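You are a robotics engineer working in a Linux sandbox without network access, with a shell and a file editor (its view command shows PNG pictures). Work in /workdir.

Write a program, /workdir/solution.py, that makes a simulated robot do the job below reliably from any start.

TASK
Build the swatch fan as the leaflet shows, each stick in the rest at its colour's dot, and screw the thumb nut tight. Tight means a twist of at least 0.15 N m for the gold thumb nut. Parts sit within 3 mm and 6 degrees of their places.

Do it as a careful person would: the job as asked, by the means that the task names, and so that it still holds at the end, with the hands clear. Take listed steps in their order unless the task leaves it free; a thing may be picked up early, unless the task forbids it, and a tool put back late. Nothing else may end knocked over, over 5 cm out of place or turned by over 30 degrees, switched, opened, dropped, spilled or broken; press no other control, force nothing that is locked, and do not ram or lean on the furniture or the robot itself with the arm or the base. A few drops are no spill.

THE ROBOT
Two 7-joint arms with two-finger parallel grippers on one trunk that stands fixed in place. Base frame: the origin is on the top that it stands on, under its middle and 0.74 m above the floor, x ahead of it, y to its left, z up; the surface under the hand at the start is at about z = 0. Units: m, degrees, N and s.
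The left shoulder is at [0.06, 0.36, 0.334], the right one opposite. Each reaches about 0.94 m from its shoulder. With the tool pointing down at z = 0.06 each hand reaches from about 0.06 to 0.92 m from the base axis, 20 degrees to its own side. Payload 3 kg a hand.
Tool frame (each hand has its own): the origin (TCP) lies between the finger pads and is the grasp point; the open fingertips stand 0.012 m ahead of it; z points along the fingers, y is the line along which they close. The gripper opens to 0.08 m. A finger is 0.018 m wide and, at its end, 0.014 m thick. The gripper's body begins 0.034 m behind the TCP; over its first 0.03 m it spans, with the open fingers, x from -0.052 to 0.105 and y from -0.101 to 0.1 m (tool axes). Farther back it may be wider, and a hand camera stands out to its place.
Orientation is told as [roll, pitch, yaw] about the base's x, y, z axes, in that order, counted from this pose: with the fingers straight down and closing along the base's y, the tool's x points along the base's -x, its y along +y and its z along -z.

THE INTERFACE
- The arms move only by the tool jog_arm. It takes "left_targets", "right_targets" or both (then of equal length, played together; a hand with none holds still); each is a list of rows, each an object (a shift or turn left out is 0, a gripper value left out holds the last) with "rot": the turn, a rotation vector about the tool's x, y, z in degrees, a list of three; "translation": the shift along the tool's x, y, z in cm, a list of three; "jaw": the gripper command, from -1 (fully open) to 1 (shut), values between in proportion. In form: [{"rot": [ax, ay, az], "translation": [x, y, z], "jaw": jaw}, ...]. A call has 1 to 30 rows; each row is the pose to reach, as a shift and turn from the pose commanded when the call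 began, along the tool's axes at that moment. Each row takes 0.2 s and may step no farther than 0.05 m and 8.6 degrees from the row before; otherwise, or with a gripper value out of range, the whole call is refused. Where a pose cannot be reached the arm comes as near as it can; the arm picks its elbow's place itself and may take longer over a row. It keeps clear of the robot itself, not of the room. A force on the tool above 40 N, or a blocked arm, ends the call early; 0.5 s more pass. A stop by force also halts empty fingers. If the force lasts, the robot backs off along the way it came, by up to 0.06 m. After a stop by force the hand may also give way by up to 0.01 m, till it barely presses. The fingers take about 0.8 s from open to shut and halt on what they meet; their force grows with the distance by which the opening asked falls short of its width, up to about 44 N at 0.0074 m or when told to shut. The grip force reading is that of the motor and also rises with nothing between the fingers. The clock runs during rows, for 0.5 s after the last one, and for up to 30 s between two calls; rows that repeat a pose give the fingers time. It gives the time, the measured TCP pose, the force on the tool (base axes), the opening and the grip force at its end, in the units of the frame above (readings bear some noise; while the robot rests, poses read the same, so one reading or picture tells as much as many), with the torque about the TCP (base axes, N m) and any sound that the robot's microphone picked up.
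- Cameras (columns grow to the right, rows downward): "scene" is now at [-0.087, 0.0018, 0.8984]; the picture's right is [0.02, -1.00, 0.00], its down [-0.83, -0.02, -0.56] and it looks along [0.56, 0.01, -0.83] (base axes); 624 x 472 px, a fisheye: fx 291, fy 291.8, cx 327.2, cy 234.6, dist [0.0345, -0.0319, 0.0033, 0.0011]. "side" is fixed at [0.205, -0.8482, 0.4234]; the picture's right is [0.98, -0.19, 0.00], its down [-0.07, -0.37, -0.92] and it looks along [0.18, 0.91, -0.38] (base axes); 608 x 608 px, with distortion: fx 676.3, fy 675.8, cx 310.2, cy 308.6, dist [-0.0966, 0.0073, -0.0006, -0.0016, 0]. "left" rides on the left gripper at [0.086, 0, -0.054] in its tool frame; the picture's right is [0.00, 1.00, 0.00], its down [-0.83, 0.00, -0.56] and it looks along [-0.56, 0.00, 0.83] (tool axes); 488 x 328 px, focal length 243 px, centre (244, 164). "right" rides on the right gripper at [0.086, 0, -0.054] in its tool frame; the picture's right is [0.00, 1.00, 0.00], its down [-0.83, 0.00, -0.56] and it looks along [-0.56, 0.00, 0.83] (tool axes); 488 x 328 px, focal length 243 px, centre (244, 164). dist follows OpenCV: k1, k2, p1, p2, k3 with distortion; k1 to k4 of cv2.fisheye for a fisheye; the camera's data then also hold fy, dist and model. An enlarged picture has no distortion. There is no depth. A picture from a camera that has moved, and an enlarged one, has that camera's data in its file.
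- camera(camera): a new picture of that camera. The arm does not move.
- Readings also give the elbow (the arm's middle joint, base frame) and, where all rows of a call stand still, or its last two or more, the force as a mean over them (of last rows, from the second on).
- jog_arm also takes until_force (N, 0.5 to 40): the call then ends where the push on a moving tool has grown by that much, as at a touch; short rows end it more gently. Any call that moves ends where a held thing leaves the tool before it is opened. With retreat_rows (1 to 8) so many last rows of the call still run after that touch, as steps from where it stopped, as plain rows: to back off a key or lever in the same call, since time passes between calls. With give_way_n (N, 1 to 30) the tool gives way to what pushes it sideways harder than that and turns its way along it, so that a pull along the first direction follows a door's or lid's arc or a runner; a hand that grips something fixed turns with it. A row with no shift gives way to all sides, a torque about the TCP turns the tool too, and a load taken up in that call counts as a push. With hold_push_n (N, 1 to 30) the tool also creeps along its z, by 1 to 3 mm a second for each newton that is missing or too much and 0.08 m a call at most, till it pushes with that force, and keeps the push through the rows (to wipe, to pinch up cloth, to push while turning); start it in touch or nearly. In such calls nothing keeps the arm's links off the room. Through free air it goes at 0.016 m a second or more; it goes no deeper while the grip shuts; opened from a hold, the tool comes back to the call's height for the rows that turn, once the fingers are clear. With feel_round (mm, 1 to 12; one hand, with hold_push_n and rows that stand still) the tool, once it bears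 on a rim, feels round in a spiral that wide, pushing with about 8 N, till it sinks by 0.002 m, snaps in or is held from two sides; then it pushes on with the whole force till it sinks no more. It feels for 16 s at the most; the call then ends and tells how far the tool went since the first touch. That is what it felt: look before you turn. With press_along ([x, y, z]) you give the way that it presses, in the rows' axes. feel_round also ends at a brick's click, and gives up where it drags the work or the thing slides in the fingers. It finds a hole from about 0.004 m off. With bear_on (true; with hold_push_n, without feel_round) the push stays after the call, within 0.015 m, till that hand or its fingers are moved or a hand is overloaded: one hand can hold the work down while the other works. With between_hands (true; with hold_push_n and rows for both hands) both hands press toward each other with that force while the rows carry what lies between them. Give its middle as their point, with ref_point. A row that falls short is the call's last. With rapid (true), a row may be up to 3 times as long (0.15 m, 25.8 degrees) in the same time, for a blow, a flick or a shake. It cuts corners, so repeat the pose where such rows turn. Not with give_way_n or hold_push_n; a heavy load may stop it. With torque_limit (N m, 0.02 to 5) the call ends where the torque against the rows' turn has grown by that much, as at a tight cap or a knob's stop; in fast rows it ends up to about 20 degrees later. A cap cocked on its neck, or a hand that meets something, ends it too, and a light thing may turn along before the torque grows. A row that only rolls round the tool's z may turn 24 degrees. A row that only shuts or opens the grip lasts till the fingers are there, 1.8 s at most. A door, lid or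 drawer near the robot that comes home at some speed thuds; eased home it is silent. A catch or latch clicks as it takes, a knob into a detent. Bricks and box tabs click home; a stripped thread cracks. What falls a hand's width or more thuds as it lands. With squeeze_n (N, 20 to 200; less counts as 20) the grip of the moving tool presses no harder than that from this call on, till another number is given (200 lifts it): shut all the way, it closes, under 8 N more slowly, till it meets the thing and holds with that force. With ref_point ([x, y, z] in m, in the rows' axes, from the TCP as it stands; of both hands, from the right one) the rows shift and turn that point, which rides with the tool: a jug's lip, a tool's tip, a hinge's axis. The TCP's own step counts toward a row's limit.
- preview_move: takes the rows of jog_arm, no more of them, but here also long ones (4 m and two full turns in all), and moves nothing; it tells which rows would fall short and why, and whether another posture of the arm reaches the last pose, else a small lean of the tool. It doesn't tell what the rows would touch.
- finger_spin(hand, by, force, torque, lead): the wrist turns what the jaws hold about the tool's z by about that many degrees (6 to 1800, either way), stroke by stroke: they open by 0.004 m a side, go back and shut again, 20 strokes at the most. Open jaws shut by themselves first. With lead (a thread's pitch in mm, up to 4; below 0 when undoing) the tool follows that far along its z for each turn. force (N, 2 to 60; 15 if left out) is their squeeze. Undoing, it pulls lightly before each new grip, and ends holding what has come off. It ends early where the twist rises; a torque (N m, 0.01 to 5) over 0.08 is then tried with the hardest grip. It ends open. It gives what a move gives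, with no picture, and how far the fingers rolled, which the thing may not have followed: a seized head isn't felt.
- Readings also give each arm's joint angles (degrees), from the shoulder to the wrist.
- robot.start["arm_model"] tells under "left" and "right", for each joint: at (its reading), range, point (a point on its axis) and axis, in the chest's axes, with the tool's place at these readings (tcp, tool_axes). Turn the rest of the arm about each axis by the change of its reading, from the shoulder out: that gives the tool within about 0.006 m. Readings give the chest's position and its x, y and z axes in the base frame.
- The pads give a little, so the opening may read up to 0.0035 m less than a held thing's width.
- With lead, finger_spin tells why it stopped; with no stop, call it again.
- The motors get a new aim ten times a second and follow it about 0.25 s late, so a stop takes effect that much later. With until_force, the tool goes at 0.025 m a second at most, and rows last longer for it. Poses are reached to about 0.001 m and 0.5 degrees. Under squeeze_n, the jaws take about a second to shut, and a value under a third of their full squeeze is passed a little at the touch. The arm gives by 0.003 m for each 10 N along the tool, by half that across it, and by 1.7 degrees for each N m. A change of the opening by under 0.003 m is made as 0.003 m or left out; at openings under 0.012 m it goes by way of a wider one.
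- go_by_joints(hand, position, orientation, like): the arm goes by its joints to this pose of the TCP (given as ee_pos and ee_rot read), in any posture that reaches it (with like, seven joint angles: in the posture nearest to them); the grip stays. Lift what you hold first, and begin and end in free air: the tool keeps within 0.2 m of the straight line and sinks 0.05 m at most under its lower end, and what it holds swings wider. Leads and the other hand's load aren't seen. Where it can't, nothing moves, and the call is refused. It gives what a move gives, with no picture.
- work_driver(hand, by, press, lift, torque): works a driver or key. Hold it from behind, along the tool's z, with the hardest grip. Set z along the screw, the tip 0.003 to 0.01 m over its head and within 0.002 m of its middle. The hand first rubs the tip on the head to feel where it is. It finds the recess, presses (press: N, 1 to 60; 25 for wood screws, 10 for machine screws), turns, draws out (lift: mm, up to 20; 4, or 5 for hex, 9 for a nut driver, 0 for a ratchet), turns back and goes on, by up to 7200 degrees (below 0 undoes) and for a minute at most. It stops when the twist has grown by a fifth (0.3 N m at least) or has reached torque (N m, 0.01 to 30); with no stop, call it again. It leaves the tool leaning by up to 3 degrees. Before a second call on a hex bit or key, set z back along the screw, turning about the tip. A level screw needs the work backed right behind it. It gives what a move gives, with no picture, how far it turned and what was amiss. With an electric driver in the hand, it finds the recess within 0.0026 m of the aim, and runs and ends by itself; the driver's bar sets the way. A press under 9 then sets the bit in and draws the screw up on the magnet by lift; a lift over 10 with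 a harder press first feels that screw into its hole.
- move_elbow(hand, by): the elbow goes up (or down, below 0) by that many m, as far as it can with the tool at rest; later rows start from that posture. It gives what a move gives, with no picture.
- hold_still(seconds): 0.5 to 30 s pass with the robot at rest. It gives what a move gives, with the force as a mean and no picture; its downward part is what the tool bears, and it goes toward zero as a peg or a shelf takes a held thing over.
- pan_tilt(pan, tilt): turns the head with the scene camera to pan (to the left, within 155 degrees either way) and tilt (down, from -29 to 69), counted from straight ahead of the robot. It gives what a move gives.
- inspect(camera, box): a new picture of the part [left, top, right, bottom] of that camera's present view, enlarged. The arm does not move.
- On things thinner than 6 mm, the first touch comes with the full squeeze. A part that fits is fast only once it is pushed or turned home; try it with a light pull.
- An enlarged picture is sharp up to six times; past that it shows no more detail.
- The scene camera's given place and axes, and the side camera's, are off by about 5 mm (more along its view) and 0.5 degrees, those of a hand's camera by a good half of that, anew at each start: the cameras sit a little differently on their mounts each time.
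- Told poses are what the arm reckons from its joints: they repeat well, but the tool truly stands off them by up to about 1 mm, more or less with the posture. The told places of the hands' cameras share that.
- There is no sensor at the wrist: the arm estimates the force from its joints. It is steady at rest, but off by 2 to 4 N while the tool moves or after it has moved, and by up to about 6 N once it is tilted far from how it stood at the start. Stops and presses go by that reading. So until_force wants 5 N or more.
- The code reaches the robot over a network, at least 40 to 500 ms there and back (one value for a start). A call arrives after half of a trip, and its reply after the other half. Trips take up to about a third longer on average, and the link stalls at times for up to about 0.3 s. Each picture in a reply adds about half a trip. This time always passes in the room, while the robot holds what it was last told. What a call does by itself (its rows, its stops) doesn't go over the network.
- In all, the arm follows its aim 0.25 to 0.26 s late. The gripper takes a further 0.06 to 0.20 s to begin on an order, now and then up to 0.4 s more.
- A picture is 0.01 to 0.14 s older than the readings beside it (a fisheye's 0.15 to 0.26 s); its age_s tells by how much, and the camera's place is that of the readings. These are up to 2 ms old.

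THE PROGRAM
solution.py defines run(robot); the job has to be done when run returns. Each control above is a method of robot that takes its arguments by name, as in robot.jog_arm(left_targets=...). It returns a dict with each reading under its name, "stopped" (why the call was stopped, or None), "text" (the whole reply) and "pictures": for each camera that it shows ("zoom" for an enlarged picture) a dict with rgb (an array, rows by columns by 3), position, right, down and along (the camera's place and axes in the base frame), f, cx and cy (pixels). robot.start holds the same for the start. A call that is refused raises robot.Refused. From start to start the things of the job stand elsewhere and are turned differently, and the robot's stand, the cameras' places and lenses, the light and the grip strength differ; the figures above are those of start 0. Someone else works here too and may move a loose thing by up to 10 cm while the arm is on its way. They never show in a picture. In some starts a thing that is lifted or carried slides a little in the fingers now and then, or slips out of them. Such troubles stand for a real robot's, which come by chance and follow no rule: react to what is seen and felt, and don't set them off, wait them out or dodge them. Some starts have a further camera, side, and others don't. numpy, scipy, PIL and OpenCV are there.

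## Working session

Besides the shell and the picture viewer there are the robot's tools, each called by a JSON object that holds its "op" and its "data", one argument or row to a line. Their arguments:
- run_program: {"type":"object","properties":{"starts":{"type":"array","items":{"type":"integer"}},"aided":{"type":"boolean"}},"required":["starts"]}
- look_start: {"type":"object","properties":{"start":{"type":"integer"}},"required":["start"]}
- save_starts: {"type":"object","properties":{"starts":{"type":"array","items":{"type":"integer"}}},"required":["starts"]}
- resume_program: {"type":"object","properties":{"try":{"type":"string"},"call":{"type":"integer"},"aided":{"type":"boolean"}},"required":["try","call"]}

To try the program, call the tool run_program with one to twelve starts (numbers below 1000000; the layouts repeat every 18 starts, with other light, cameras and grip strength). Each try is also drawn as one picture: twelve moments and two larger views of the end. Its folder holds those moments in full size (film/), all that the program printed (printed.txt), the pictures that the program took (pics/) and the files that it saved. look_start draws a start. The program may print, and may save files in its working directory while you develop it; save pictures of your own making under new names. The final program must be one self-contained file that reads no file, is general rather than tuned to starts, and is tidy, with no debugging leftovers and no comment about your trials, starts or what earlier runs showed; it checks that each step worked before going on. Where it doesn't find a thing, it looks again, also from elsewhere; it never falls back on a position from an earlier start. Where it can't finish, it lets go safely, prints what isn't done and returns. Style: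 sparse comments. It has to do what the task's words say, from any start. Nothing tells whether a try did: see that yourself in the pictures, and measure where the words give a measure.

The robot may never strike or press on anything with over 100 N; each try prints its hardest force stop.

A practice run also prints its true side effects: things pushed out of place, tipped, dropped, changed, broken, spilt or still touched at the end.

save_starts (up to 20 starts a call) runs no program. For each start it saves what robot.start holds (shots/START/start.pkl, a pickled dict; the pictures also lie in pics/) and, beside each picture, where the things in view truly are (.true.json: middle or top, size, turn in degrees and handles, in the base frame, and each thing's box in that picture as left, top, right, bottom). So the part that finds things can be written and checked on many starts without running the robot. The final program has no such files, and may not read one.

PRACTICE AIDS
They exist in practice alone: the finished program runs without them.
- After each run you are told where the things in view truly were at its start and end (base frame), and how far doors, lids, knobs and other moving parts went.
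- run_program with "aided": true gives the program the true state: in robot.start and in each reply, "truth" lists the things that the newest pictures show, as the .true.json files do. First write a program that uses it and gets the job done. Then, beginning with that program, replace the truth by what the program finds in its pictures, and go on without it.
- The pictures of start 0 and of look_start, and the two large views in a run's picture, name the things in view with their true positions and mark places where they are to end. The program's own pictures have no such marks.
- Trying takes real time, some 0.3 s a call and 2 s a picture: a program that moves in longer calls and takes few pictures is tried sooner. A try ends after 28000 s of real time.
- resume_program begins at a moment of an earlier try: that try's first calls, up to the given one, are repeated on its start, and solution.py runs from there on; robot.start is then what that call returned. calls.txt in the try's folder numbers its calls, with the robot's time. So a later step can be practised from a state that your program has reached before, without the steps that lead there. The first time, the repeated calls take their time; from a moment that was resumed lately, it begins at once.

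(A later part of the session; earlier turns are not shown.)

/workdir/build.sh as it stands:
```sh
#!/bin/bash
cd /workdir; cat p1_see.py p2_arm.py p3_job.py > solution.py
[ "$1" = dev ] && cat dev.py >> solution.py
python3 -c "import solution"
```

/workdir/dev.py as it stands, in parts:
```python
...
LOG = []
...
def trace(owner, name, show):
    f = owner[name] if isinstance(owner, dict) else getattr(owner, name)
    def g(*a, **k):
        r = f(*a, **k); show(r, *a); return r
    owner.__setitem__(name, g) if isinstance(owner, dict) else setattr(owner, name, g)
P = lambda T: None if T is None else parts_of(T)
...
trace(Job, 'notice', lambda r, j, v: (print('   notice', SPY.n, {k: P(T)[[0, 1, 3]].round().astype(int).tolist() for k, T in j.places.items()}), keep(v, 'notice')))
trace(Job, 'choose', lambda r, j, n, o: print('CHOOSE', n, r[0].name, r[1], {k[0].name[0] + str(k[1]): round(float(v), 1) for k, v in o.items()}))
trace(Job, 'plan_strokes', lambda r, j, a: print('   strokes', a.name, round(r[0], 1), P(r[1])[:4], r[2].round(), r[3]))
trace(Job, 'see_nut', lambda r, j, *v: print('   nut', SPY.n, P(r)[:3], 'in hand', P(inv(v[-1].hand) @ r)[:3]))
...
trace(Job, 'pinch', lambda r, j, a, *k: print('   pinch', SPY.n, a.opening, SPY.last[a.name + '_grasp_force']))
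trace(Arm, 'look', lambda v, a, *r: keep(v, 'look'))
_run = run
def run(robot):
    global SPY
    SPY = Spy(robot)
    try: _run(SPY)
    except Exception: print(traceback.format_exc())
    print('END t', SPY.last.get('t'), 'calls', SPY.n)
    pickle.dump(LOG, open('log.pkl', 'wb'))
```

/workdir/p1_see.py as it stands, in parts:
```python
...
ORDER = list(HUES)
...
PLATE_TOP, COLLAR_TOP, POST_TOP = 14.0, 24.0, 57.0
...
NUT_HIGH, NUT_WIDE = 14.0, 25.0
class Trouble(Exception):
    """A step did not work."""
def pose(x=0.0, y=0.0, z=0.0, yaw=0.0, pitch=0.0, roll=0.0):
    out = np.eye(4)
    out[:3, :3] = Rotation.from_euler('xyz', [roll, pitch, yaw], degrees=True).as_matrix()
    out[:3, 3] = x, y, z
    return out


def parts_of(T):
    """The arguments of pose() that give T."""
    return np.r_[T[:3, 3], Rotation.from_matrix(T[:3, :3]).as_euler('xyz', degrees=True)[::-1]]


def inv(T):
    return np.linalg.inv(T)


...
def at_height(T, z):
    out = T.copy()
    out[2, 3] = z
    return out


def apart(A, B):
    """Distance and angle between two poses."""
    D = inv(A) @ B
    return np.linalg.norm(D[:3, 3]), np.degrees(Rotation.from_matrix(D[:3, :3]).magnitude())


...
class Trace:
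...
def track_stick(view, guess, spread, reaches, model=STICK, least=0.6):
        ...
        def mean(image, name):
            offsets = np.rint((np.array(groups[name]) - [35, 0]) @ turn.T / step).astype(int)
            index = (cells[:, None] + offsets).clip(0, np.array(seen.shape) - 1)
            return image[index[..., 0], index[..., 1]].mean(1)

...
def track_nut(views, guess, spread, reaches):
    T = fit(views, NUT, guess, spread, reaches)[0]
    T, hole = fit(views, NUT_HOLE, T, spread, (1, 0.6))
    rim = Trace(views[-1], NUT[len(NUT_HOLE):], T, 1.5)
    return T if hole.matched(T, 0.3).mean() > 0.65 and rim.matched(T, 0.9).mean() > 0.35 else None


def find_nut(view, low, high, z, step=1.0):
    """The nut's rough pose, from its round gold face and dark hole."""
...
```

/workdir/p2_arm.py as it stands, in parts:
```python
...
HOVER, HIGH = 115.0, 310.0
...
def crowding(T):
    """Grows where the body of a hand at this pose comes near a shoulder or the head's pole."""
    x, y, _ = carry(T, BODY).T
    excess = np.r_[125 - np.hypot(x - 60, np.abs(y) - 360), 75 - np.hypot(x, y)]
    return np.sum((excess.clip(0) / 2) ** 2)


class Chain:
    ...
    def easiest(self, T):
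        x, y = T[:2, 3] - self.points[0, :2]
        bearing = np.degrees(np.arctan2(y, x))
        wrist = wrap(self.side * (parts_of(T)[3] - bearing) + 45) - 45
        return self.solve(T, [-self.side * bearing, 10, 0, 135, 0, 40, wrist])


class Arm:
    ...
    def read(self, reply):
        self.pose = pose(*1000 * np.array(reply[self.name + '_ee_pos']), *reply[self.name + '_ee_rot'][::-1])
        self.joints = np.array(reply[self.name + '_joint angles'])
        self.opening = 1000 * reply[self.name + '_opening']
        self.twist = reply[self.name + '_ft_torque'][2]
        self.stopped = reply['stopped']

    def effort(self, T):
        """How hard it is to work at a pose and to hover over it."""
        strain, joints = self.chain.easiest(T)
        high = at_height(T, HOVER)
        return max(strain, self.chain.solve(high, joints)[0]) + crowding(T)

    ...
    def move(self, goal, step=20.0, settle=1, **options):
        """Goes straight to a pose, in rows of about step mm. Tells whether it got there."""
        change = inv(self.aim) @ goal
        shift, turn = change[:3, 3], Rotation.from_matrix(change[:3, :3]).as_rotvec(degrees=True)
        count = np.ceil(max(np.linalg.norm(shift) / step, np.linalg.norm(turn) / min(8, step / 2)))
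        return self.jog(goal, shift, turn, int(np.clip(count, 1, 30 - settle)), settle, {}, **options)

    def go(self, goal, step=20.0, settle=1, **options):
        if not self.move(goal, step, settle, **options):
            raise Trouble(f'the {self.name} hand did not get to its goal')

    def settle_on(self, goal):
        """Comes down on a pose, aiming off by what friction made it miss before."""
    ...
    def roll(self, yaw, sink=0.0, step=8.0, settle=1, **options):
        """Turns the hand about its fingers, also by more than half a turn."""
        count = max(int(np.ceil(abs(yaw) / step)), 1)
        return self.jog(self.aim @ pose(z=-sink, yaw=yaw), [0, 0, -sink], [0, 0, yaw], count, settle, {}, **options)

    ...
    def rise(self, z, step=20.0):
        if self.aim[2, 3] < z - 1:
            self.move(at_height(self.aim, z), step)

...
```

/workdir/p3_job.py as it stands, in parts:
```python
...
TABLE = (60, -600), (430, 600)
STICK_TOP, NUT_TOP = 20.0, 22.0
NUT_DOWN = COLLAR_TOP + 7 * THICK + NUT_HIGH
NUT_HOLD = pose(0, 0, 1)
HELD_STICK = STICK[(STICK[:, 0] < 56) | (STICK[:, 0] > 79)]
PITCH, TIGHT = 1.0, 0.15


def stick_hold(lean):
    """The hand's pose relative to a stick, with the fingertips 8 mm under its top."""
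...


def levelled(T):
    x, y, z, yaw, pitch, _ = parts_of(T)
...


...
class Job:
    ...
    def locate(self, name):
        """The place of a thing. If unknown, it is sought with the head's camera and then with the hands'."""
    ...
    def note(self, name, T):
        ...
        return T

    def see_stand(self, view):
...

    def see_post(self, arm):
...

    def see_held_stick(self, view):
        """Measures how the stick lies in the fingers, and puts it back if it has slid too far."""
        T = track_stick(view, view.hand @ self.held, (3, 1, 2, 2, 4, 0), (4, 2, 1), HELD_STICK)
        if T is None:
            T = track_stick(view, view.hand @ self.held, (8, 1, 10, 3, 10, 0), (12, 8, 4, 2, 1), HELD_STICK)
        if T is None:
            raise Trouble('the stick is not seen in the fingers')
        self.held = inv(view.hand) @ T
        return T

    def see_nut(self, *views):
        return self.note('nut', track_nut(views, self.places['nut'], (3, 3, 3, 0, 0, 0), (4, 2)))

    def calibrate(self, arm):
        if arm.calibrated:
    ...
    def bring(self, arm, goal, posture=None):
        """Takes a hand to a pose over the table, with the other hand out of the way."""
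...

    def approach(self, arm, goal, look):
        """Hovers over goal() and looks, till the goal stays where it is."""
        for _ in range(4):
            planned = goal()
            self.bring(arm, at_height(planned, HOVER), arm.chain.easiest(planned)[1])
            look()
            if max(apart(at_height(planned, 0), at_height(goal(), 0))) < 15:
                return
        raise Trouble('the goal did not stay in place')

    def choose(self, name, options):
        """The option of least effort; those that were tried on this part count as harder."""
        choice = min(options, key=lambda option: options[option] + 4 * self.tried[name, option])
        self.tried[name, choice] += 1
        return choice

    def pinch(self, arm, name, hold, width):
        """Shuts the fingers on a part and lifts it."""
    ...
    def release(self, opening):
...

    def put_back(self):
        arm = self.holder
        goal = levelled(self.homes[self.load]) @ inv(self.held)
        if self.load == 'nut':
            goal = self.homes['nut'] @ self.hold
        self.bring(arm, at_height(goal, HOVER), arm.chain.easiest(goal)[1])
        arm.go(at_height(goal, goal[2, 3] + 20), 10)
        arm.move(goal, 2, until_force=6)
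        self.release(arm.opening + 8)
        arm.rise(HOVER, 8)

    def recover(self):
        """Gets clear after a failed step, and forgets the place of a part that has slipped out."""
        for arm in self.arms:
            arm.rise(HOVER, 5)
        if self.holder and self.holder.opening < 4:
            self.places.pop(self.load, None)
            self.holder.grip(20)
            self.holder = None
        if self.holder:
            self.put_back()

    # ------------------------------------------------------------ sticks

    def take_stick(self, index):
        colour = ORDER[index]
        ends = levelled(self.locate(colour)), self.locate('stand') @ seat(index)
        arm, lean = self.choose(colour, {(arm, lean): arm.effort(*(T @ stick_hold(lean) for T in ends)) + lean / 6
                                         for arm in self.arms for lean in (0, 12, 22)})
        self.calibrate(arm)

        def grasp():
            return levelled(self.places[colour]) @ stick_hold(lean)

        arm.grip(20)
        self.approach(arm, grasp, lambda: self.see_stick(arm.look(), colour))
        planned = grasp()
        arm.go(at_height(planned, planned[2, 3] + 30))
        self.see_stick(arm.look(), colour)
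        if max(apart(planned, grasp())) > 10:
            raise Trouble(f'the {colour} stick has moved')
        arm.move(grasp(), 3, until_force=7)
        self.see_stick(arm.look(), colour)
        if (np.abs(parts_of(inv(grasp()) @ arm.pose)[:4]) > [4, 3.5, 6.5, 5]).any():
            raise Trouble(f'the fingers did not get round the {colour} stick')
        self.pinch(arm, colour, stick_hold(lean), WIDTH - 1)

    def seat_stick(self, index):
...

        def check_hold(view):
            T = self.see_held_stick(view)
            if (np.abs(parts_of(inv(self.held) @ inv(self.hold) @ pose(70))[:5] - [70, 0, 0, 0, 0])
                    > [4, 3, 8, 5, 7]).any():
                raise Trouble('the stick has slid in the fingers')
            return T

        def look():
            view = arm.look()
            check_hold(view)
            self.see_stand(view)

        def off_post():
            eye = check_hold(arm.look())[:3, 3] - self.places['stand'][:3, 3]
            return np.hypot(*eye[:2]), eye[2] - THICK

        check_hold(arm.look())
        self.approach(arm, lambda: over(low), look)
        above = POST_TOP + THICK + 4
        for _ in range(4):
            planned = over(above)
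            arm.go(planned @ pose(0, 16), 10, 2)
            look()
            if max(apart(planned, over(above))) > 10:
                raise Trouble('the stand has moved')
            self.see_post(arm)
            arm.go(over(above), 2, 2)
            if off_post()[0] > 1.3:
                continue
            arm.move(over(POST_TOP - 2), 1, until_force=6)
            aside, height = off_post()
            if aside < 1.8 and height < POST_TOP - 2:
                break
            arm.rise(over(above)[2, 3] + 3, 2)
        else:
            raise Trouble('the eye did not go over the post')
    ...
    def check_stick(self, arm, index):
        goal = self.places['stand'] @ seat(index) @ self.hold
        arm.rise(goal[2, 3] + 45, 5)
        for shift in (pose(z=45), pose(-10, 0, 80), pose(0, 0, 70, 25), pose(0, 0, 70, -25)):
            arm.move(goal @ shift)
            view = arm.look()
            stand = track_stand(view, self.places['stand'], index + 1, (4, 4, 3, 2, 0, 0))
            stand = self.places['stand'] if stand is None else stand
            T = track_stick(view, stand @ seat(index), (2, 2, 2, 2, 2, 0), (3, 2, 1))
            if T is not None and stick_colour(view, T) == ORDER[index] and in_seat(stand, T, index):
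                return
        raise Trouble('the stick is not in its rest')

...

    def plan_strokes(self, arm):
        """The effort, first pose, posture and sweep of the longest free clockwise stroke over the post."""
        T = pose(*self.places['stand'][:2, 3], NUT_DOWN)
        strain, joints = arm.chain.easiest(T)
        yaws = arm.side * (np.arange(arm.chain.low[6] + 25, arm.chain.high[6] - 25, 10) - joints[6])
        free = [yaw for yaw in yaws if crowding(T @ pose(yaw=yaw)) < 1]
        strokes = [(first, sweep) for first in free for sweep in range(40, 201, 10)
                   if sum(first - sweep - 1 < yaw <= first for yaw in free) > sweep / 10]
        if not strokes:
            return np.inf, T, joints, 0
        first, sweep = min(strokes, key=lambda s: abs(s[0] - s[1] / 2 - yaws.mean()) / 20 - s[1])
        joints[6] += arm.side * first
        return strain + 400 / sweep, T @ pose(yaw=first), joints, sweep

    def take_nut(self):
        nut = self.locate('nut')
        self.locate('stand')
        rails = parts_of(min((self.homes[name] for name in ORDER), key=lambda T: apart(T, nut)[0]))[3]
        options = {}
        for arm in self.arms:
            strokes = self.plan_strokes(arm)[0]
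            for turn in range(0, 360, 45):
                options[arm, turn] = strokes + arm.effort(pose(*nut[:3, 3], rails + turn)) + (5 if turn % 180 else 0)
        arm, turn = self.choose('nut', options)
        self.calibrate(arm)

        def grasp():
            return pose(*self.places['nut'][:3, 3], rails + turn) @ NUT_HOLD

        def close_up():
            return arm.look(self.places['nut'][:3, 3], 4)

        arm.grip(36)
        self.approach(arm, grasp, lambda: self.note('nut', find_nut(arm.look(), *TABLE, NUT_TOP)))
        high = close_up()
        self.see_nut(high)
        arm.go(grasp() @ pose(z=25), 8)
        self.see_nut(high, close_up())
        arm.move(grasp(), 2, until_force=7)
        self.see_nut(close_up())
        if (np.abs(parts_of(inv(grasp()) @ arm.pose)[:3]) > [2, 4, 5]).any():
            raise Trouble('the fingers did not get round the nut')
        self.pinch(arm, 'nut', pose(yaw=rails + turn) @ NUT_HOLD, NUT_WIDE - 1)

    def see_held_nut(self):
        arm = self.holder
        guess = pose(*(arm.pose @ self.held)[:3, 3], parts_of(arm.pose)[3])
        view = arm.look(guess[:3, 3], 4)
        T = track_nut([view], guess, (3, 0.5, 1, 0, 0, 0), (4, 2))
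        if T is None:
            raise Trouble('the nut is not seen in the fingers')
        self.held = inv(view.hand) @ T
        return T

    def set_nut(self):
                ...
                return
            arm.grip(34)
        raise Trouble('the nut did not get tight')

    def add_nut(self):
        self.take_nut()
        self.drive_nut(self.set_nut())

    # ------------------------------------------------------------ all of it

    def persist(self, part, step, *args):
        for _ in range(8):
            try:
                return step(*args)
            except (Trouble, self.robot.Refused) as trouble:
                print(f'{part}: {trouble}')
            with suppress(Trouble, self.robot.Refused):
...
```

```bash
cd /workdir && python3 - <<'E'
s=open('p3_job.py').read()
def rep(a,b):
    global s
    assert s.count(a)==1,(s.count(a),a); s=s.replace(a,b)
def block(a,b,new):
    global s
    i=s.index(a); j=s.index(b,i); s=s[:i]+new+s[j:]
rep("PITCH, TIGHT = 1.0, 0.15\n","LEANS = 0, 12, 22, 30\nPITCH = 1.0\nTIGHT = 0.18  # N m, the 0.15 asked for and a margin for the reading\n")
block("    def see_held_stick(","    def see_nut(",'''    def see_held_stick(self, view):
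        """Measures how the stick lies in the fingers."""
        T = track_stick(view, view.hand @ self.held, (3, 1, 2, 2, 4, 0), (4, 2, 1), HELD_STICK)
        if T is None:
            T = track_stick(view, view.hand @ self.held, (8, 1, 10, 3, 10, 0), (12, 8, 4, 2, 1), HELD_STICK)
        if T is None:
            raise Trouble('the stick is not seen in the fingers')
        self.held = inv(view.hand) @ T
        x, _, z, yaw, lean, _ = parts_of(inv(self.held))
        if not (66 < x < 74.5 and z < 14 and abs(yaw) < 5 and -5 < lean < 33):
            raise Trouble('the stick has slid in the fingers')
        return T

''')
rep("options[option] + 4 * self.tried[name, option]","options[option] + self.tried[name, option]")
block("    def put_back(","    # ------------------------------------------------------------ sticks",'''    def put_back(self):
        """Lays the held part where it first was, or a stick in the slot of an earlier one."""
        arm = self.holder
        names = ['nut'] if self.load == 'nut' else ORDER[self.seated::-1]
        home = min((levelled(self.homes[name]) for name in names), key=lambda T: round(arm.effort(T @ self.hold) / 4))
        goal = home @ self.hold
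        self.bring(arm, at_height(goal, HOVER), arm.chain.easiest(goal)[1])
        arm.go(at_height(goal, goal[2, 3] + 30), 10, until_force=7)
        arm.move(goal, 2, until_force=6)
        self.release(arm.opening + 8)
        self.places[self.load] = home
        arm.rise(HOVER, 8)

    def recover(self):
        """Gets clear after a failed step, with empty hands."""
        if self.holder:
            self.holder.grip(0)
            if self.holder.opening < 2:
                self.release(20)
                del self.places[self.load]
        for arm in self.arms:
            if arm.shut and arm is not self.holder:
                arm.grip(arm.opening + 10)
            arm.rise(HOVER, 5)
        if self.holder:
            self.put_back()

''')
block("        arm, lean = self.choose(colour,","        self.calibrate(arm)",'''        arm, lean = self.choose(colour, {(arm, lean): sum(arm.effort(T @ stick_hold(lean)) for T in ends) + lean / 40
                                         for arm in self.arms for lean in LEANS})
''')
block("        def check_hold(view):","        def look():","")
rep("            check_hold(view)\n","            self.see_held_stick(view)\n")
s=s.replace("check_hold(arm.look())","self.see_held_stick(arm.look())")
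rep("            arm.go(planned @ pose(0, 16), 10, 2)\n","            arm.go(at_height(planned, planned[2, 3] + 6) @ pose(0, 16), 10, 2)\n")
rep("            arm.go(over(above), 2, 2)\n            if off_post()[0] > 1.3:","            arm.settle_on(over(above))\n            if off_post()[0] > 1.3:")
rep('''        for shift in (pose(z=45), pose(-10, 0, 80), pose(0, 0, 70, 25), pose(0, 0, 70, -25)):
            arm.move(goal @ shift)
''','''        for height, yaw in ((45, 0), (80, 0), (70, 20), (70, -20)):
            arm.move(at_height(goal, goal[2, 3] + height) @ pose(yaw=yaw))
''')
block("    def plan_strokes(","    # ------------------------------------------------------------ all of it",'''    def take_nut(self):
        nut, post = self.locate('nut'), self.locate('stand')[:2, 3]
        rails = parts_of(min((self.homes[name] for name in ORDER), key=lambda T: apart(T, nut)[0]))[3]
        setting = {arm: self.plan_setting(arm)[0] for arm in self.arms}
        arm, turn = self.choose('nut', {
            (arm, turn): arm.effort(pose(*nut[:3, 3], rails + turn)) + setting[arm] + (1.5 if turn % 180 else 0)
            for arm in self.arms for turn in range(0, 360, 45)})
        self.calibrate(arm)
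        hold = pose(yaw=rails + turn) @ NUT_HOLD

        def grasp():
            return self.places['nut'] @ hold

        def close_up():
            return arm.look(self.places['nut'][:3, 3], 4)

        arm.grip(36)
        self.approach(arm, grasp, lambda: self.note('nut', find_nut(arm.look(), *TABLE, NUT_TOP)))
        high = close_up()
        self.see_nut(high)
        arm.go(grasp() @ pose(z=25), 8)
        self.see_nut(high, close_up())
        arm.move(grasp(), 2, until_force=7)
        self.see_nut(close_up())
        if (np.abs(parts_of(inv(grasp()) @ arm.pose)[:3]) > [2.5, 4, 5]).any():
            raise Trouble('the fingers did not get round the nut')
        self.pinch(arm, 'nut', hold, NUT_WIDE - 1)

    def see_held_nut(self):
        arm = self.holder
        guess = pose(*(arm.pose @ self.held)[:3, 3], parts_of(arm.pose)[3])
        view = arm.look(guess[:3, 3], 4)
        T = track_nut([view], guess, (3, 0.5, 1, 0, 0, 0), (4, 2))
        if T is None:
            raise Trouble('the nut is not seen in the fingers')
        self.held = inv(view.hand) @ T
        return T

    def plan_setting(self, arm):
        """The effort and the yaw of the easiest hand pose over the post."""
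        post = self.places['stand'][:2, 3]
        return min((round(arm.effort(pose(*post, NUT_DOWN, yaw) @ pose(7)), 1), abs(yaw), yaw)
                   for yaw in range(-180, 180, 30))[::2]

    def set_nut(self):
        """Sets the held nut on the post, down to where the thread begins."""
        arm = self.holder
        self.see_held_nut()
        yaw = self.plan_setting(arm)[1]

        def over(z):
            return pose(*self.places['stand'][:2, 3], z, yaw) @ pose(-self.held[0, 3], 0, -self.held[2, 3])

        self.approach(arm, lambda: over(NUT_DOWN), lambda: self.see_stand(arm.look()), OUTLOOK)
        for _ in range(3):
            arm.go(over(83) @ pose(14), 8, 2)
            self.see_held_nut()
            self.see_post(arm)
            arm.settle_on(over(POST_TOP + NUT_HIGH + 4))
            arm.move(over(NUT_START - 1), 0.7, until_force=6)
            if arm.pose[2, 3] > over(NUT_START + 2)[2, 3]:
                arm.roll(-30, 2, 3)
                arm.move(over(NUT_START - 1), 1.5, until_force=6)
            nut = self.see_held_nut()[:3, 3] - self.places['stand'][:3, 3]
            if np.hypot(*nut[:2]) < 2.5 and nut[2] < NUT_START + 2:
                self.release(34)
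                arm.rise(HOVER, 8)
                return
            arm.rise(over(83)[2, 3], 3)
        raise Trouble('the nut did not go over the post')

    def plan_strokes(self, arm):
        """The effort, first yaw, posture and sweep of the longest free clockwise stroke over the post."""
        T = pose(*self.places['stand'][:2, 3], NUT_DOWN, -100 * arm.side)
        strain, joints = arm.chain.easiest(T)
        yaws = arm.side * (np.arange(arm.chain.low[6] + 25, arm.chain.high[6] - 25, 10) - joints[6])
        free = [yaw for yaw in yaws if crowding(T @ pose(yaw=yaw)) < 1]
        strokes = [(first, sweep) for first in free for sweep in range(60, 201, 10)
                   if sum(first - sweep - 1 < yaw <= first for yaw in free) > sweep / 10]
        if not strokes:
            return np.inf, 0, joints, 0
        first, sweep = min(strokes, key=lambda s: abs(s[0] - s[1] / 2 - yaws.mean()) / 20 - s[1])
        joints[6] += arm.side * first
        return strain + 400 / sweep, first - 100 * arm.side, joints, sweep

    def see_nut_on_post(self, *views):
        """The height of the nut's top."""
        for z in (self.places['nut'][2, 3], NUT_START, NUT_DOWN, POST_TOP + NUT_HIGH):
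            T = track_nut(views, pose(*self.places['stand'][:2, 3], z), (0.6, 0.6, 2, 0, 0, 0), (3, 2))
            if T is not None:
                break
        return self.note('nut', T)[2, 3]

    def drive_nut(self):
        """Runs the nut down in long strokes and tightens it in short ones."""
        plans = {arm: self.plan_strokes(arm) for arm in self.arms}
        arm = self.choose('strokes', {arm: plans[arm][0] + 0.5 * arm.parked for arm in self.arms})
        _, yaw, posture, sweep = plans[arm]
        if not sweep:
            raise Trouble('there is no room to turn the nut')
        self.calibrate(arm)

        def over(z):
            return pose(*self.places['stand'][:2, 3], z, yaw)

        def close_up():
            return arm.look(self.places['nut'][:3, 3], 4)

        arm.grip(34)
        self.approach(arm, lambda: over(NUT_DOWN), lambda: self.see_stand(arm.look()), OUTLOOK)
        arm.go(over(88), 8)
        views = [close_up()]
        arm.roll(-sweep)
        self.see_nut_on_post(*views, close_up())
        self.places['stand'][:2, 3] = self.places['nut'][:2, 3]
        arm.roll(sweep, step=20)
        top, snug, twists = self.places['nut'][2, 3], False, []
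        for stroke in range(70):
            arm.go(over(max(top, NUT_DOWN) + 1.5), 3)
            arm.grip(0, squeeze_n=35)
            if abs(arm.opening - NUT_WIDE + 1) > 2.5:
                raise Trouble('the fingers did not close on the nut')
            # The knurl grips best at one angle in every 30 degrees, so short strokes differ in length.
            turn = 30 + 13 * stroke % 30 if snug else sweep
            free = arm.roll(-turn, turn / 360 * PITCH, settle=0, **({} if snug else {'torque_limit': 0.3}))
            loaded = arm.twist
            arm.grip(34)
            twists.append(loaded - arm.twist)
            arm.roll((yaw - parts_of(arm.aim)[3] + 20) % 360 - 20, step=20)
            if not snug or twists[-1] >= TIGHT:
                top = self.see_nut_on_post(close_up())
            down = top < NUT_DOWN + 1
            snug = down and (snug or not free or twists[-1] > 0.07)
            if sum(twist >= TIGHT for twist in twists) >= 2:
                if not down:
                    raise Trouble('the nut is tight before it is down')
                arm.rise(HOVER, 8)
                return
        raise Trouble('the nut did not get tight')

    def add_nut(self):
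        if np.linalg.norm((self.locate('nut') - self.locate('stand'))[:2, 3]) > 12:
            self.take_nut()
            self.set_nut()
        self.drive_nut()

''')
rep("nut, post = self.locate('nut'), self.locate('stand')[:2, 3]","nut = self.locate('nut')")
rep("NUT_HOLD = pose(0, 0, 1)\n","NUT_START = NUT_DOWN + 6\nNUT_HOLD = pose(0, 0, 1)\nOUTLOOK = 170.0\n")
rep("    def approach(self, arm, goal, look):","    def approach(self, arm, goal, look, height=HOVER):")
rep("            self.bring(arm, at_height(planned, HOVER), arm.chain.easiest(planned)[1])\n            look()","            self.bring(arm, at_height(planned, height), arm.chain.easiest(planned)[1])\n            look()")
rep("_, yaw, posture, sweep = plans[arm]","_, yaw, sweep = plans[arm]")
rep("return np.inf, 0, joints, 0","return np.inf, 0, 0")
rep("        joints[6] += arm.side * first\n        return strain + 400 / sweep, first - 100 * arm.side, joints, sweep","        return strain + 400 / sweep, first - 100 * arm.side, sweep")
rep("first yaw, posture and sweep","first yaw and sweep")
open('p3_job.py','w').write(s)

s=open('dev.py').read()
rep("round(r[0], 1), P(r[1])[:4], r[2].round(), r[3]))","round(r[0], 1), r[1:]))")
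rep("print('CHOOSE', n, r[0].name, r[1], {k[0].name[0] + str(k[1]): round(float(v), 1) for k, v in o.items()})","print('CHOOSE', n, *((r[0].name, r[1]) if isinstance(r, tuple) else (r.name,)), {(k[0].name[0] + str(k[1]) if isinstance(k, tuple) else k.name): round(float(v), 1) for k, v in o.items() if v < 20})")
rep("trace(Arm, 'look'","""trace(Job, 'see_nut_on_post', lambda r, j, *v: print('   nut on post', SPY.n, j.places['nut'][:3, 3] - j.places['stand'][:3, 3]))
trace(Arm, 'arrived', lambda r, a, reply, goal: r or a.stopped or print('  # SHORT', SPY.n, a.name, P(goal), P(a.pose), a.joints))
trace(Arm, 'swing', lambda r, a, T, q: r and np.abs(a.joints - q).max() > 12 and print('  # POSTURE', SPY.n, a.name, q.round(), a.joints.round()))
_grip = Arm.grip
def grip(a, opening, **k):
    t = a.twist; _grip(a, opening, **k)
    if opening == 34: print('   twist', SPY.n, round(t - a.twist, 2))
Arm.grip = grip
trace(Arm, 'look'""")
rep("    pickle.dump(LOG","    pickle.dump(LOG")
open('dev.py','w').write(s)
E
./build.sh dev; cat > brief.sh <<'E'
#!/bin/bash
for d in /workdir/runs/$1; do echo "=== $(basename $d)"; grep -v "^   \(held\|in_seat [0-9]* True\|stand\|stick\|tip\|notice\|nut\|twist\|strokes\|calib\|pinch\)" $d/printed.txt | sed 's/ {.*}//; s/the commanded pose.*//' | cut -c1-${2:-230} | awk '/^CHOOSE/{printf "[%s %s %s] ",$2,$3,$4; c=1; next}{if(c)print ""; c=0; print}'; grep "^   pinch" $d/printed.txt | head -1; grep "^   twist" $d/printed.txt | awk '{printf "%s ",$3}'; echo; done
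E
chmod +x brief.sh
```

```text
(no output)
```

{"op": "run_program", "data": {
  "starts": [14,15,7,5]
}}

```text
start 14: the program ran to its end; ended at 1150 s after 691 calls; force stops 0; side effects: none; picture: runs/021_start14/film.png
truly, at the start (base frame, m): swatch stand middle [0.274, -0.047, 0.028], turned -98.0 degrees; purple display stick middle [0.249, 0.21, 0.019], turned -98.0 degrees; blue display stick middle [0.241, -0.292, 0.019], turned -86.0 degrees; teal display stick middle [0.245, -0.334, 0.019], turned -86.0 degrees; green display stick middle [0.261, 0.293, 0.019], turned -98.0 degrees; yellow display stick middle [0.243, 0.168, 0.019], turned -98.0 degrees; orange display stick middle [0.238, -0.25, 0.019], turned -86.0 degrees; red display stick middle [0.255, 0.251, 0.019], turned -98.0 degrees; gold thumb nut middle [0.244, -0.376, 0.015], turned 94.0 degrees; swatch fan leaflet middle [0.54, -0.098, 0.133], turned -80.0 degrees; parts board middle [0.253, 0.231, 0.009], turned -98.0 degrees; parts board middle [0.244, -0.313, 0.009], turned -86.0 degrees
truly, at the end (base frame, m): swatch stand middle [0.275, -0.047, 0.028], turned -98.0 degrees; purple display stick middle [0.246, 0.015, 0.026], turned -23.0 degrees; blue display stick middle [0.266, 0.0, 0.029], turned -48.0 degrees; teal display stick middle [0.28, -0.022, 0.032], turned -73.0 degrees; green display stick middle [0.282, -0.048, 0.035], turned -98.0 degrees; yellow display stick middle [0.273, -0.072, 0.038], turned -123.0 degrees; orange display stick middle [0.255, -0.091, 0.041], turned -148.0 degrees; red display stick middle [0.23, -0.099, 0.044], turned -174.0 degrees; gold thumb nut middle [0.223, -0.04, 0.052], turned -118.0 degrees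; swatch fan leaflet middle [0.54, -0.098, 0.133], turned -80.0 degrees; purple towel middle [0.318, 0.464, 0.023], its own corners [[0.24, 0.528, 0.003], [0.312, 0.411, 0.002], [0.429, 0.407, 0.003], [0.284, 0.546, 0.011]], 25% lying open
 [ 0.46  0.05 45.56]
   in_seat 565 True [0.01 0.47 0.56 0.01 0.88 0.61]
   in_seat 569 True [-0.31  0.53  1.36 -0.34  0.41 -1.07]
CHOOSE nut left 180 {'l135': 1.6, 'l180': 0.1, 'l225': 1.6, 'l315': 1.6}
  # 573 go_by_joints REFUSED it found no way there; nothing moved
  # 575 go_by_joints REFUSED it found no way there; nothing moved
   nut 578 [ 245.11 -375.99   21.62] in hand [ 10.21  -4.94 -93.42]
   nut 580 [ 244.69 -375.96   20.98] in hand [  1.78  -1.39 -26.83]
   nut 582 [ 245.18 -376.     21.46] in hand [ 0.71 -1.46 -0.62]
   pinch 584 23.8 43.4
   held nut 585 [ 0.19 -0.86 -0.32] [  23.02 -336.11   62.1 ]
  # 587 go_by_joints REFUSED it found no way there; nothing moved
  # SHORT 588 left [ 144.41 -299.36  115.1  -135.18    6.93   -0.35] [ 243.9 -375.2  115.1 -174.9   -0.1    0. ] [ 42.3  71.   59.9  66.3 -59.   72.4 -76.5]
  # 589 go_by_joints REFUSED it found no way there; nothing moved
   stand 592 [223.38 -40.45  -0.01  -7.28]
   held nut 594 [ 0.83 -0.87 -0.77] [15.33 -0.61 82.68]
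   tip 595 [-0.6  0.2  0. ] 0.63
   held nut 599 [ 0.8  -0.84 -0.81] [ 0.29 -0.38 64.22]
   twist 600 0.02
   strokes left 2.0 (np.float64(-21.857873483197494), 200)
   strokes right 2.1 (np.float64(216.4236427663049), 200)
CHOOSE strokes left {'left': 2.0, 'right': 2.6}
   twist 602 0.02
  # POSTURE 603 left [ 68.  -3.   0. 150.  -0.  33.  46.] [ 55.  -3.  13. 150.   2.  33.  45.]
   stand 604 [223.03 -41.    -0.22  -7.1 ]
   nut on post 608 [ 0.19  0.48 64.05]
   twist 613 -0.01
   nut on post 615 [-0.12  0.01 63.62]
   twist 619 0.01
   nut on post 621 [ 0.19 -1.01 63.23]
   twist 625 -0.03
   nut on post 627 [ 0.05 -0.59 62.75]
   twist 631 0.01
   nut on post 633 [-0.1  -0.58 62.15]
   twist 637 -0.03
   nut on post 639 [-0.15 -0.36 61.67]
   twist 643 0.01
   nut on post 645 [ 0.15 -0.27 61.17]
   twist 649 0.0
   nut on post 651 [ 0.15  0.28 60.61]
   twist 655 0.0
   nut on post 657 [-0.08  0.36 60.12]
   twist 661 0.02
   nut on post 663 [ 0.17 -0.3  59.78]
   twist 667 0.01
   nut on post 669 [-0.13 -0.25 58.96]
  # 672 jog_arm left 1118.6 [0.2233, -0.0405, 0.0599] [-0.1, 0.1, 156.0]  F [-0.5, -3.2, -0.6] 0.0236 31.8 stopped in row 24 (left hand): the torque grew by the amount asked; the commanded pose is now the measured one
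   twist 673 -0.13
   nut on post 675 [-0.03 -0.15 58.53]
   twist 679 0.29
   nut on post 681 [ 0.09  0.24 58.45]
   twist 685 0.28
   nut on post 687 [ 0.08  0.   58.56]
The fan is built and the nut is tight.
END t 1150.1 calls 691

start 15: the program ran to its end; ended at 633 s after 426 calls; force stops 0; side effects: none; picture: runs/021_start15/film.png
truly, at the start (base frame, m): swatch stand middle [0.271, 0.003, 0.028], turned -92.0 degrees; purple display stick middle [0.26, 0.26, 0.019], turned -84.0 degrees; blue display stick middle [0.267, -0.243, 0.019], turned -91.0 degrees; teal display stick middle [0.266, -0.285, 0.019], turned -91.0 degrees; green display stick middle [0.251, 0.343, 0.019], turned -84.0 degrees; yellow display stick middle [0.264, 0.218, 0.019], turned -84.0 degrees; orange display stick middle [0.268, -0.201, 0.019], turned -91.0 degrees; red display stick middle [0.255, 0.301, 0.019], turned -84.0 degrees; gold thumb nut middle [0.261, -0.327, 0.015], turned 89.0 degrees; swatch fan leaflet middle [0.548, 0.003, 0.133], turned -85.0 degrees
truly, at the end (base frame, m): swatch stand middle [0.271, 0.002, 0.028], turned -92.0 degrees; purple display stick middle [0.236, 0.06, 0.026], turned -18.0 degrees; blue display stick middle [0.257, 0.048, 0.029], turned -42.0 degrees; teal display stick middle [0.272, 0.027, 0.032], turned -67.0 degrees; green display stick middle [0.277, 0.002, 0.035], turned -92.0 degrees; yellow display stick middle [0.271, -0.023, 0.038], turned -117.0 degrees; orange display stick middle [0.254, -0.043, 0.041], turned -143.0 degrees; red display stick middle [0.231, -0.053, 0.044], turned -167.0 degrees; gold thumb nut middle [0.218, 0.004, 0.052], turned -111.0 degrees; purple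 towel middle [0.318, 0.514, 0.023], its own corners [[0.24, 0.578, 0.003], [0.312, 0.461, 0.002], [0.429, 0.457, 0.003], [0.283, 0.596, 0.011]], 25% lying open; swatch fan leaflet middle [0.548, 0.003, 0.133], turned -85.0 degrees
69.82  0.85 10.95 -0.07 29.75] eye [ 0.81 -0.96 61.55]
   held 297 [69.75  0.77 10.96 -0.19 29.54] eye [ 0.55 -0.59 55.59]
   held 299 [69.47  0.83 10.83 -0.16 27.81] eye [ 0.42 -0.52 47.8 ]
   in_seat 299 True [0.6  0.3  2.8  0.57 0.47 0.3 ]
   in_seat 303 True [-0.    0.46  1.2  -0.04  0.83 -1.39]
CHOOSE nut left 180 {'l45': 8.7, 'l135': 1.5, 'l180': 0.0, 'l225': 1.5, 'l315': 1.5}
  # 307 go_by_joints REFUSED it found no way there; nothing moved
   nut 310 [ 260.28 -327.3    21.22] in hand [ -6.27  -9.45 -93.9 ]
   nut 312 [ 260.41 -327.51   21.41] in hand [ -0.29  -1.77 -25.79]
   nut 314 [ 260.67 -327.17   21.6 ] in hand [-0.29 -1.74 -0.61]
   pinch 316 24.0 41.3
   held nut 317 [-0.51 -0.74 -0.32] [  42.78 -332.86   61.98]
   stand 322 [218.     4.43  -0.21  -2.07]
   held nut 324 [-0.66 -0.74 -0.23] [13.6  -0.31 82.85]
   tip 325 [-1.2  0.5  0. ] 0.64
  # 328 jog_arm left 428.0 [0.2178, 0.0052, 0.0648] [0.0, 0.2, 0.2]  F [-1.7, 0.7, 0.2] 0.024 40.8 stopped in row 16 (left hand): the force on the tool changed by as much as was asked; the commanded pose now lies on the row's line, as far along as t
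   held nut 329 [-0.24 -0.76 -0.5 ] [ 0.51 -0.   64.47]
   twist 330 -0.03
   strokes left 2.0 (np.float64(-20.096682541601794), 200)
   strokes right 2.0 (np.float64(220.75048162192124), 200)
CHOOSE strokes left {'left': 2.0, 'right': 2.5}
   twist 332 0.03
   stand 334 [217.38   4.2    0.13  -2.07]
   nut on post 338 [ 0.27  0.24 63.98]
   twist 343 -0.02
   nut on post 345 [-0.18 -0.19 63.85]
   twist 349 0.07
   nut on post 351 [-0.32 -0.35 63.13]
   twist 355 0.0
   nut on post 357 [-0.63 -0.31 62.63]
   twist 361 -0.01
   nut on post 363 [-0.42 -0.33 62.26]
   twist 367 0.01
   nut on post 369 [-0.49 -0.43 61.74]
   twist 373 0.09
   nut on post 375 [-0.39  0.04 61.06]
   twist 379 0.04
   nut on post 381 [-0.48 -0.1  60.62]
   twist 385 -0.09
   nut on post 387 [-0.55 -0.54 60.1 ]
   twist 391 0.02
   nut on post 393 [-0.58 -0.23 59.55]
   twist 397 -0.02
   nut on post 399 [-0.7  -0.26 59.05]
  # 402 jog_arm left 598.0 [0.2178, 0.0046, 0.0595] [0.0, 0.0, 154.9]  F [-1.3, -0.2, 0.4] 0.0238 30.5 stopped in row 25 (left hand): the torque grew by the amount asked; the commanded pose is now the measured one
   twist 403 -0.14
   nut on post 405 [-0.65 -0.25 58.77]
   twist 409 0.18
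   nut on post 411 [-0.63 -0.15 58.47]
   twist 415 -0.01
   twist 420 0.18
   nut on post 422 [-0.61 -0.31 58.61]
The fan is built and the nut is tight.
END t 632.9 calls 426

start 7: the program ran to its end; ended at 1498 s after 864 calls; force stops 0; side effects: none; picture: runs/021_start7/film.png
truly, at the start (base frame, m): swatch stand middle [0.274, 0.102, 0.028], turned 104.0 degrees; purple display stick middle [0.319, 0.348, 0.019], turned -89.0 degrees; blue display stick middle [0.309, -0.139, 0.019], turned -90.0 degrees; teal display stick middle [0.309, -0.181, 0.019], turned -90.0 degrees; green display stick middle [0.317, 0.432, 0.019], turned -89.0 degrees; yellow display stick middle [0.32, 0.307, 0.019], turned -89.0 degrees; orange display stick middle [0.309, -0.097, 0.019], turned -90.0 degrees; red display stick middle [0.318, 0.39, 0.019], turned -89.0 degrees; gold thumb nut middle [0.305, -0.223, 0.015], turned 90.0 degrees; swatch fan leaflet middle [0.598, 0.115, 0.133], turned -83.0 degrees; parts board middle [0.319, 0.37, 0.009], turned -89.0 degrees; parts board middle [0.31, -0.16, 0.009], turned -90.0 degrees
truly, at the end (base frame, m): swatch stand middle [0.274, 0.1, 0.028], turned 105.0 degrees; purple display stick middle [0.326, 0.054, 0.026], turned -180.0 degrees; blue display stick middle [0.3, 0.06, 0.029], turned 155.0 degrees; teal display stick middle [0.28, 0.075, 0.032], turned 131.0 degrees; green display stick middle [0.268, 0.098, 0.035], turned 105.0 degrees; yellow display stick middle [0.267, 0.124, 0.038], turned 80.0 degrees; orange display stick middle [0.277, 0.148, 0.041], turned 55.0 degrees; red display stick middle [0.297, 0.165, 0.044], turned 29.0 degrees; gold thumb nut middle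 [0.326, 0.114, 0.052], turned 65.0 degrees; swatch fan leaflet middle [0.598, 0.115, 0.133], turned -83.0 degrees; parts board middle [0.319, 0.37, 0.009], turned -89.0 degrees; purple towel middle [0.368, 0.614, 0.023], its own corners [[0.29, 0.678, 0.003], [0.362, 0.561, 0.002], [0.479, 0.557, 0.003], [0.334, 0.696, 0.011]], 25% lying open
, 'purple': [325, 116, -91], 'nut': [379, -228, 0]}
CHOOSE nut left 0 {'l0': 0.1, 'l45': 2.4, 'l90': 4.6, 'l135': 1.6, 'l180': 0.1, 'l225': 1.6, 'l270': 1.6, 'l315': 1.6, 'r0': 1.6, 'r45': 3.1, 'r90': 3.1, 'r135': 3.1, 'r180': 1.6, 'r225': 6.9, 'r270': 7.1, 'r315': 3.1}
   nut 700 [ 369.4  -216.7    21.91] in hand [  1.    -1.05 -92.82]
   nut 702 [ 369.62 -216.85   21.53] in hand [  0.47  -0.57 -26.31]
   nut 704 [ 368.95 -216.99   22.39] in hand [-1.24 -0.47 -0.24]
   pinch 706 23.8 23.4
   held nut 707 [-1.43 -0.28 -0.05] [  44.95 -330.07   61.58]
   stand 711 [ 324.44  114.09    0.02 -165.47]
   held nut 713 [-1.84 -0.25 -1.19] [13.54 -0.97 81.21]
   tip 714 [-0.4 -0.1  0. ] 0.56
  # 719 jog_arm left 1191.6 [0.326, 0.1138, 0.0708] [-0.1, -0.1, 0.1]  F [2.0, 0.3, -0.4] 0.0238 23.9 stopped in row 9 (left hand): the force on the tool changed by as much as was asked; the commanded pose now lies on the row's line, as far along as th
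   held nut 722 [-1.65 -0.25 -1.49] [ 0.63 -0.17 64.58]
   twist 723 -0.1
   strokes left 2.0 (np.float64(3.1642845991780177), 200)
   strokes right 2.0 (np.float64(214.89885264085476), 200)
CHOOSE strokes left {'left': 2.0, 'right': 2.5}
   twist 725 -0.01
   stand 727 [ 324.69  114.1     0.01 -165.45]
   nut on post 731 [ 0.5  -0.3  63.98]
   twist 736 0.04
   nut on post 738 [-0.87 -1.16 63.97]
   twist 742 -0.02
   nut on post 744 [-0.94 -1.1  63.2 ]
   twist 748 -0.01
   nut on post 750 [-0.76 -0.66 62.88]
   twist 754 -0.03
   nut on post 756 [-0.83 -0.85 62.41]
   twist 760 -0.04
   nut on post 762 [-0.77 -0.88 61.7 ]
   twist 766 -0.01
   nut on post 768 [-0.96 -1.14 61.01]
   twist 772 0.0
   nut on post 774 [-1.01 -0.94 60.71]
   twist 778 -0.01
   nut on post 780 [-1.03 -1.04 60.14]
   twist 784 -0.02
   nut on post 786 [-0.99 -1.08 59.46]
   twist 790 -0.01
   nut on post 792 [-1.1  -1.1  59.23]
  # 795 jog_arm left 1382.8 [0.3253, 0.1137, 0.0602] [-0.1, 0.2, -171.3]  F [1.3, -0.8, -2.5] 0.0238 24.0 stopped in row 23 (left hand): the torque grew by the amount asked; the commanded pose is now the measured one
   twist 796 -0.01
   nut on post 798 [-1.04 -0.67 58.59]
   twist 802 0.13
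   twist 807 0.01
   twist 812 0.13
   twist 817 -0.04
   twist 822 0.21
   nut on post 824 [-0.86 -0.51 58.59]
   twist 828 0.0
   twist 833 -0.06
   twist 838 0.07
   twist 843 0.03
   twist 848 0.16
   twist 853 -0.07
   twist 858 0.25
   nut on post 860 [-0.85 -0.17 58.59]
The fan is built and the nut is tight.
END t 1497.8 calls 864

start 5: the program ran to its end; ended at 858 s after 559 calls; force stops 0; side effects: none; picture: runs/021_start5/film.png
truly, at the start (base frame, m): swatch stand middle [0.322, 0.115, 0.028], turned -93.0 degrees; purple display stick middle [0.339, 0.358, 0.019], turned -91.0 degrees; blue display stick middle [0.299, -0.132, 0.019], turned -89.0 degrees; teal display stick middle [0.3, -0.174, 0.019], turned -89.0 degrees; green display stick middle [0.341, 0.442, 0.019], turned -91.0 degrees; yellow display stick middle [0.338, 0.316, 0.019], turned -91.0 degrees; orange display stick middle [0.299, -0.09, 0.019], turned -89.0 degrees; red display stick middle [0.34, 0.4, 0.019], turned -91.0 degrees; gold thumb nut middle [0.296, -0.216, 0.015], turned 91.0 degrees; swatch fan leaflet middle [0.546, 0.028, 0.133], turned -93.0 degrees; parts board middle [0.34, 0.379, 0.009], turned -91.0 degrees; parts board middle [0.3, -0.153, 0.009], turned -89.0 degrees; purple towel middle [0.368, 0.614, 0.023], its own corners [[0.29, 0.678, 0.003], [0.362, 0.561, 0.002], [0.479, 0.557, 0.003], [0.333, 0.696, 0.011]], 25% lying open
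truly, at the end (base frame, m): swatch stand middle [0.322, 0.116, 0.028], turned -93.0 degrees; purple display stick middle [0.287, 0.176, 0.026], turned -18.0 degrees; blue display stick middle [0.309, 0.163, 0.029], turned -43.0 degrees; teal display stick middle [0.324, 0.141, 0.032], turned -68.0 degrees; green display stick middle [0.328, 0.116, 0.035], turned -93.0 degrees; yellow display stick middle [0.321, 0.091, 0.038], turned -118.0 degrees; orange display stick middle [0.304, 0.072, 0.041], turned -144.0 degrees; red display stick middle [0.281, 0.061, 0.044], turned -169.0 degrees; gold thumb nut middle [0.269, 0.119, 0.052], turned 12.0 degrees; parts board middle [0.34, 0.379, 0.009], turned -91.0 degrees; swatch fan leaflet middle [0.546, 0.028, 0.133], turned -93.0 degrees; purple towel middle [0.368, 0.614, 0.023], its own corners [[0.29, 0.678, 0.003], [0.362, 0.561, 0.002], [0.479, 0.557, 0.003], [0.333, 0.696, 0.011]], 25% lying open
5, 0]}
CHOOSE nut left 0 {'l0': 4.3, 'l45': 7.3, 'l90': 7.5, 'l135': 5.8, 'l180': 4.3, 'l225': 5.8, 'l270': 5.8, 'l315': 5.8, 'r0': 12.5, 'r45': 14.0, 'r90': 14.0, 'r135': 14.0, 'r180': 12.5, 'r225': 14.0, 'r270': 14.2, 'r315': 14.0}
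   nut 390 [ 296.52 -216.37   21.42] in hand [  1.77   0.55 -94.18]
   nut 392 [ 297.26 -216.4    20.14] in hand [  1.08  -0.15 -27.16]
   nut 394 [ 295.71 -216.2    21.53] in hand [-1.23 -0.27  0.36]
   pinch 396 24.400000000000002 24.0
   held nut 397 [-1.52 -0.96  0.53] [  25.9  -335.69   61.99]
   stand 401 [269.28 118.82   0.13  -2.96]
   held nut 403 [-1.69 -0.96  0.64] [  6.9  -11.95  83.23]
   tip 404 [-0.4  0.7  0. ] 0.66
  # 407 jog_arm left 561.5 [0.2694, 0.1183, 0.064] [0.0, -0.1, -59.9]  F [-0.8, 1.3, 0.0] 0.0244 23.7 stopped in row 17 (left hand): the force on the tool changed by as much as was asked; the commanded pose now lies on the row's line, as far along as t
   held nut 408 [-1.24 -0.96  0.48] [ 0.06 -0.23 64.71]
   twist 409 -0.01
   strokes left 6.1 (np.float64(8.2073864857785), 200)
   strokes right 2.0 (np.float64(220.50146317069692), 200)
CHOOSE strokes right {'left': 6.1, 'right': 2.5}
   twist 411 0.08
   stand 420 [269.68 119.13   0.68  -3.42]
   nut on post 424 [-0.35 -0.2  64.66]
   twist 429 0.02
   nut on post 431 [ 0.25  0.48 64.35]
   twist 435 0.06
   nut on post 437 [ 0.31  0.44 64.02]
   twist 441 -0.04
   nut on post 443 [ 0.35  0.42 63.1 ]
   twist 447 0.02
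   nut on post 449 [ 0.48  0.34 62.73]
   twist 453 0.07
   nut on post 455 [ 0.48  0.42 62.52]
   twist 459 -0.02
   nut on post 461 [ 0.3   0.34 61.85]
  # 464 jog_arm right 688.1 [0.2691, 0.1186, 0.0629] [0.0, 0.2, 130.8]  F [-0.6, -0.2, -0.4] 0.0241 23.3 stopped in row 12 (right hand): the torque grew by the amount asked; the commanded pose is now the measured one
   twist 465 0.01
   nut on post 467 [ 0.34  0.29 61.53]
   twist 471 -0.04
   nut on post 473 [ 0.27  0.36 61.08]
   twist 477 0.03
   nut on post 479 [ 0.65  0.19 60.45]
   twist 483 -0.02
   nut on post 485 [ 0.51  0.36 59.69]
   twist 489 0.03
   nut on post 491 [ 0.53  0.28 59.47]
   twist 495 0.1
   nut on post 497 [ 0.51  0.23 59.2 ]
   twist 501 -0.13
   twist 506 0.15
   twist 511 0.06
   twist 516 0.25
   nut on post 518 [ 0.47  0.3  59.24]
   twist 522 0.06
   twist 527 0.06
   twist 532 0.14
   twist 537 0.03
   twist 542 0.1
   twist 547 0.04
   twist 552 0.2
   nut on post 554 [ 0.44  0.18 59.11]
The fan is built and the nut is tight.
END t 858.3 calls 559
```

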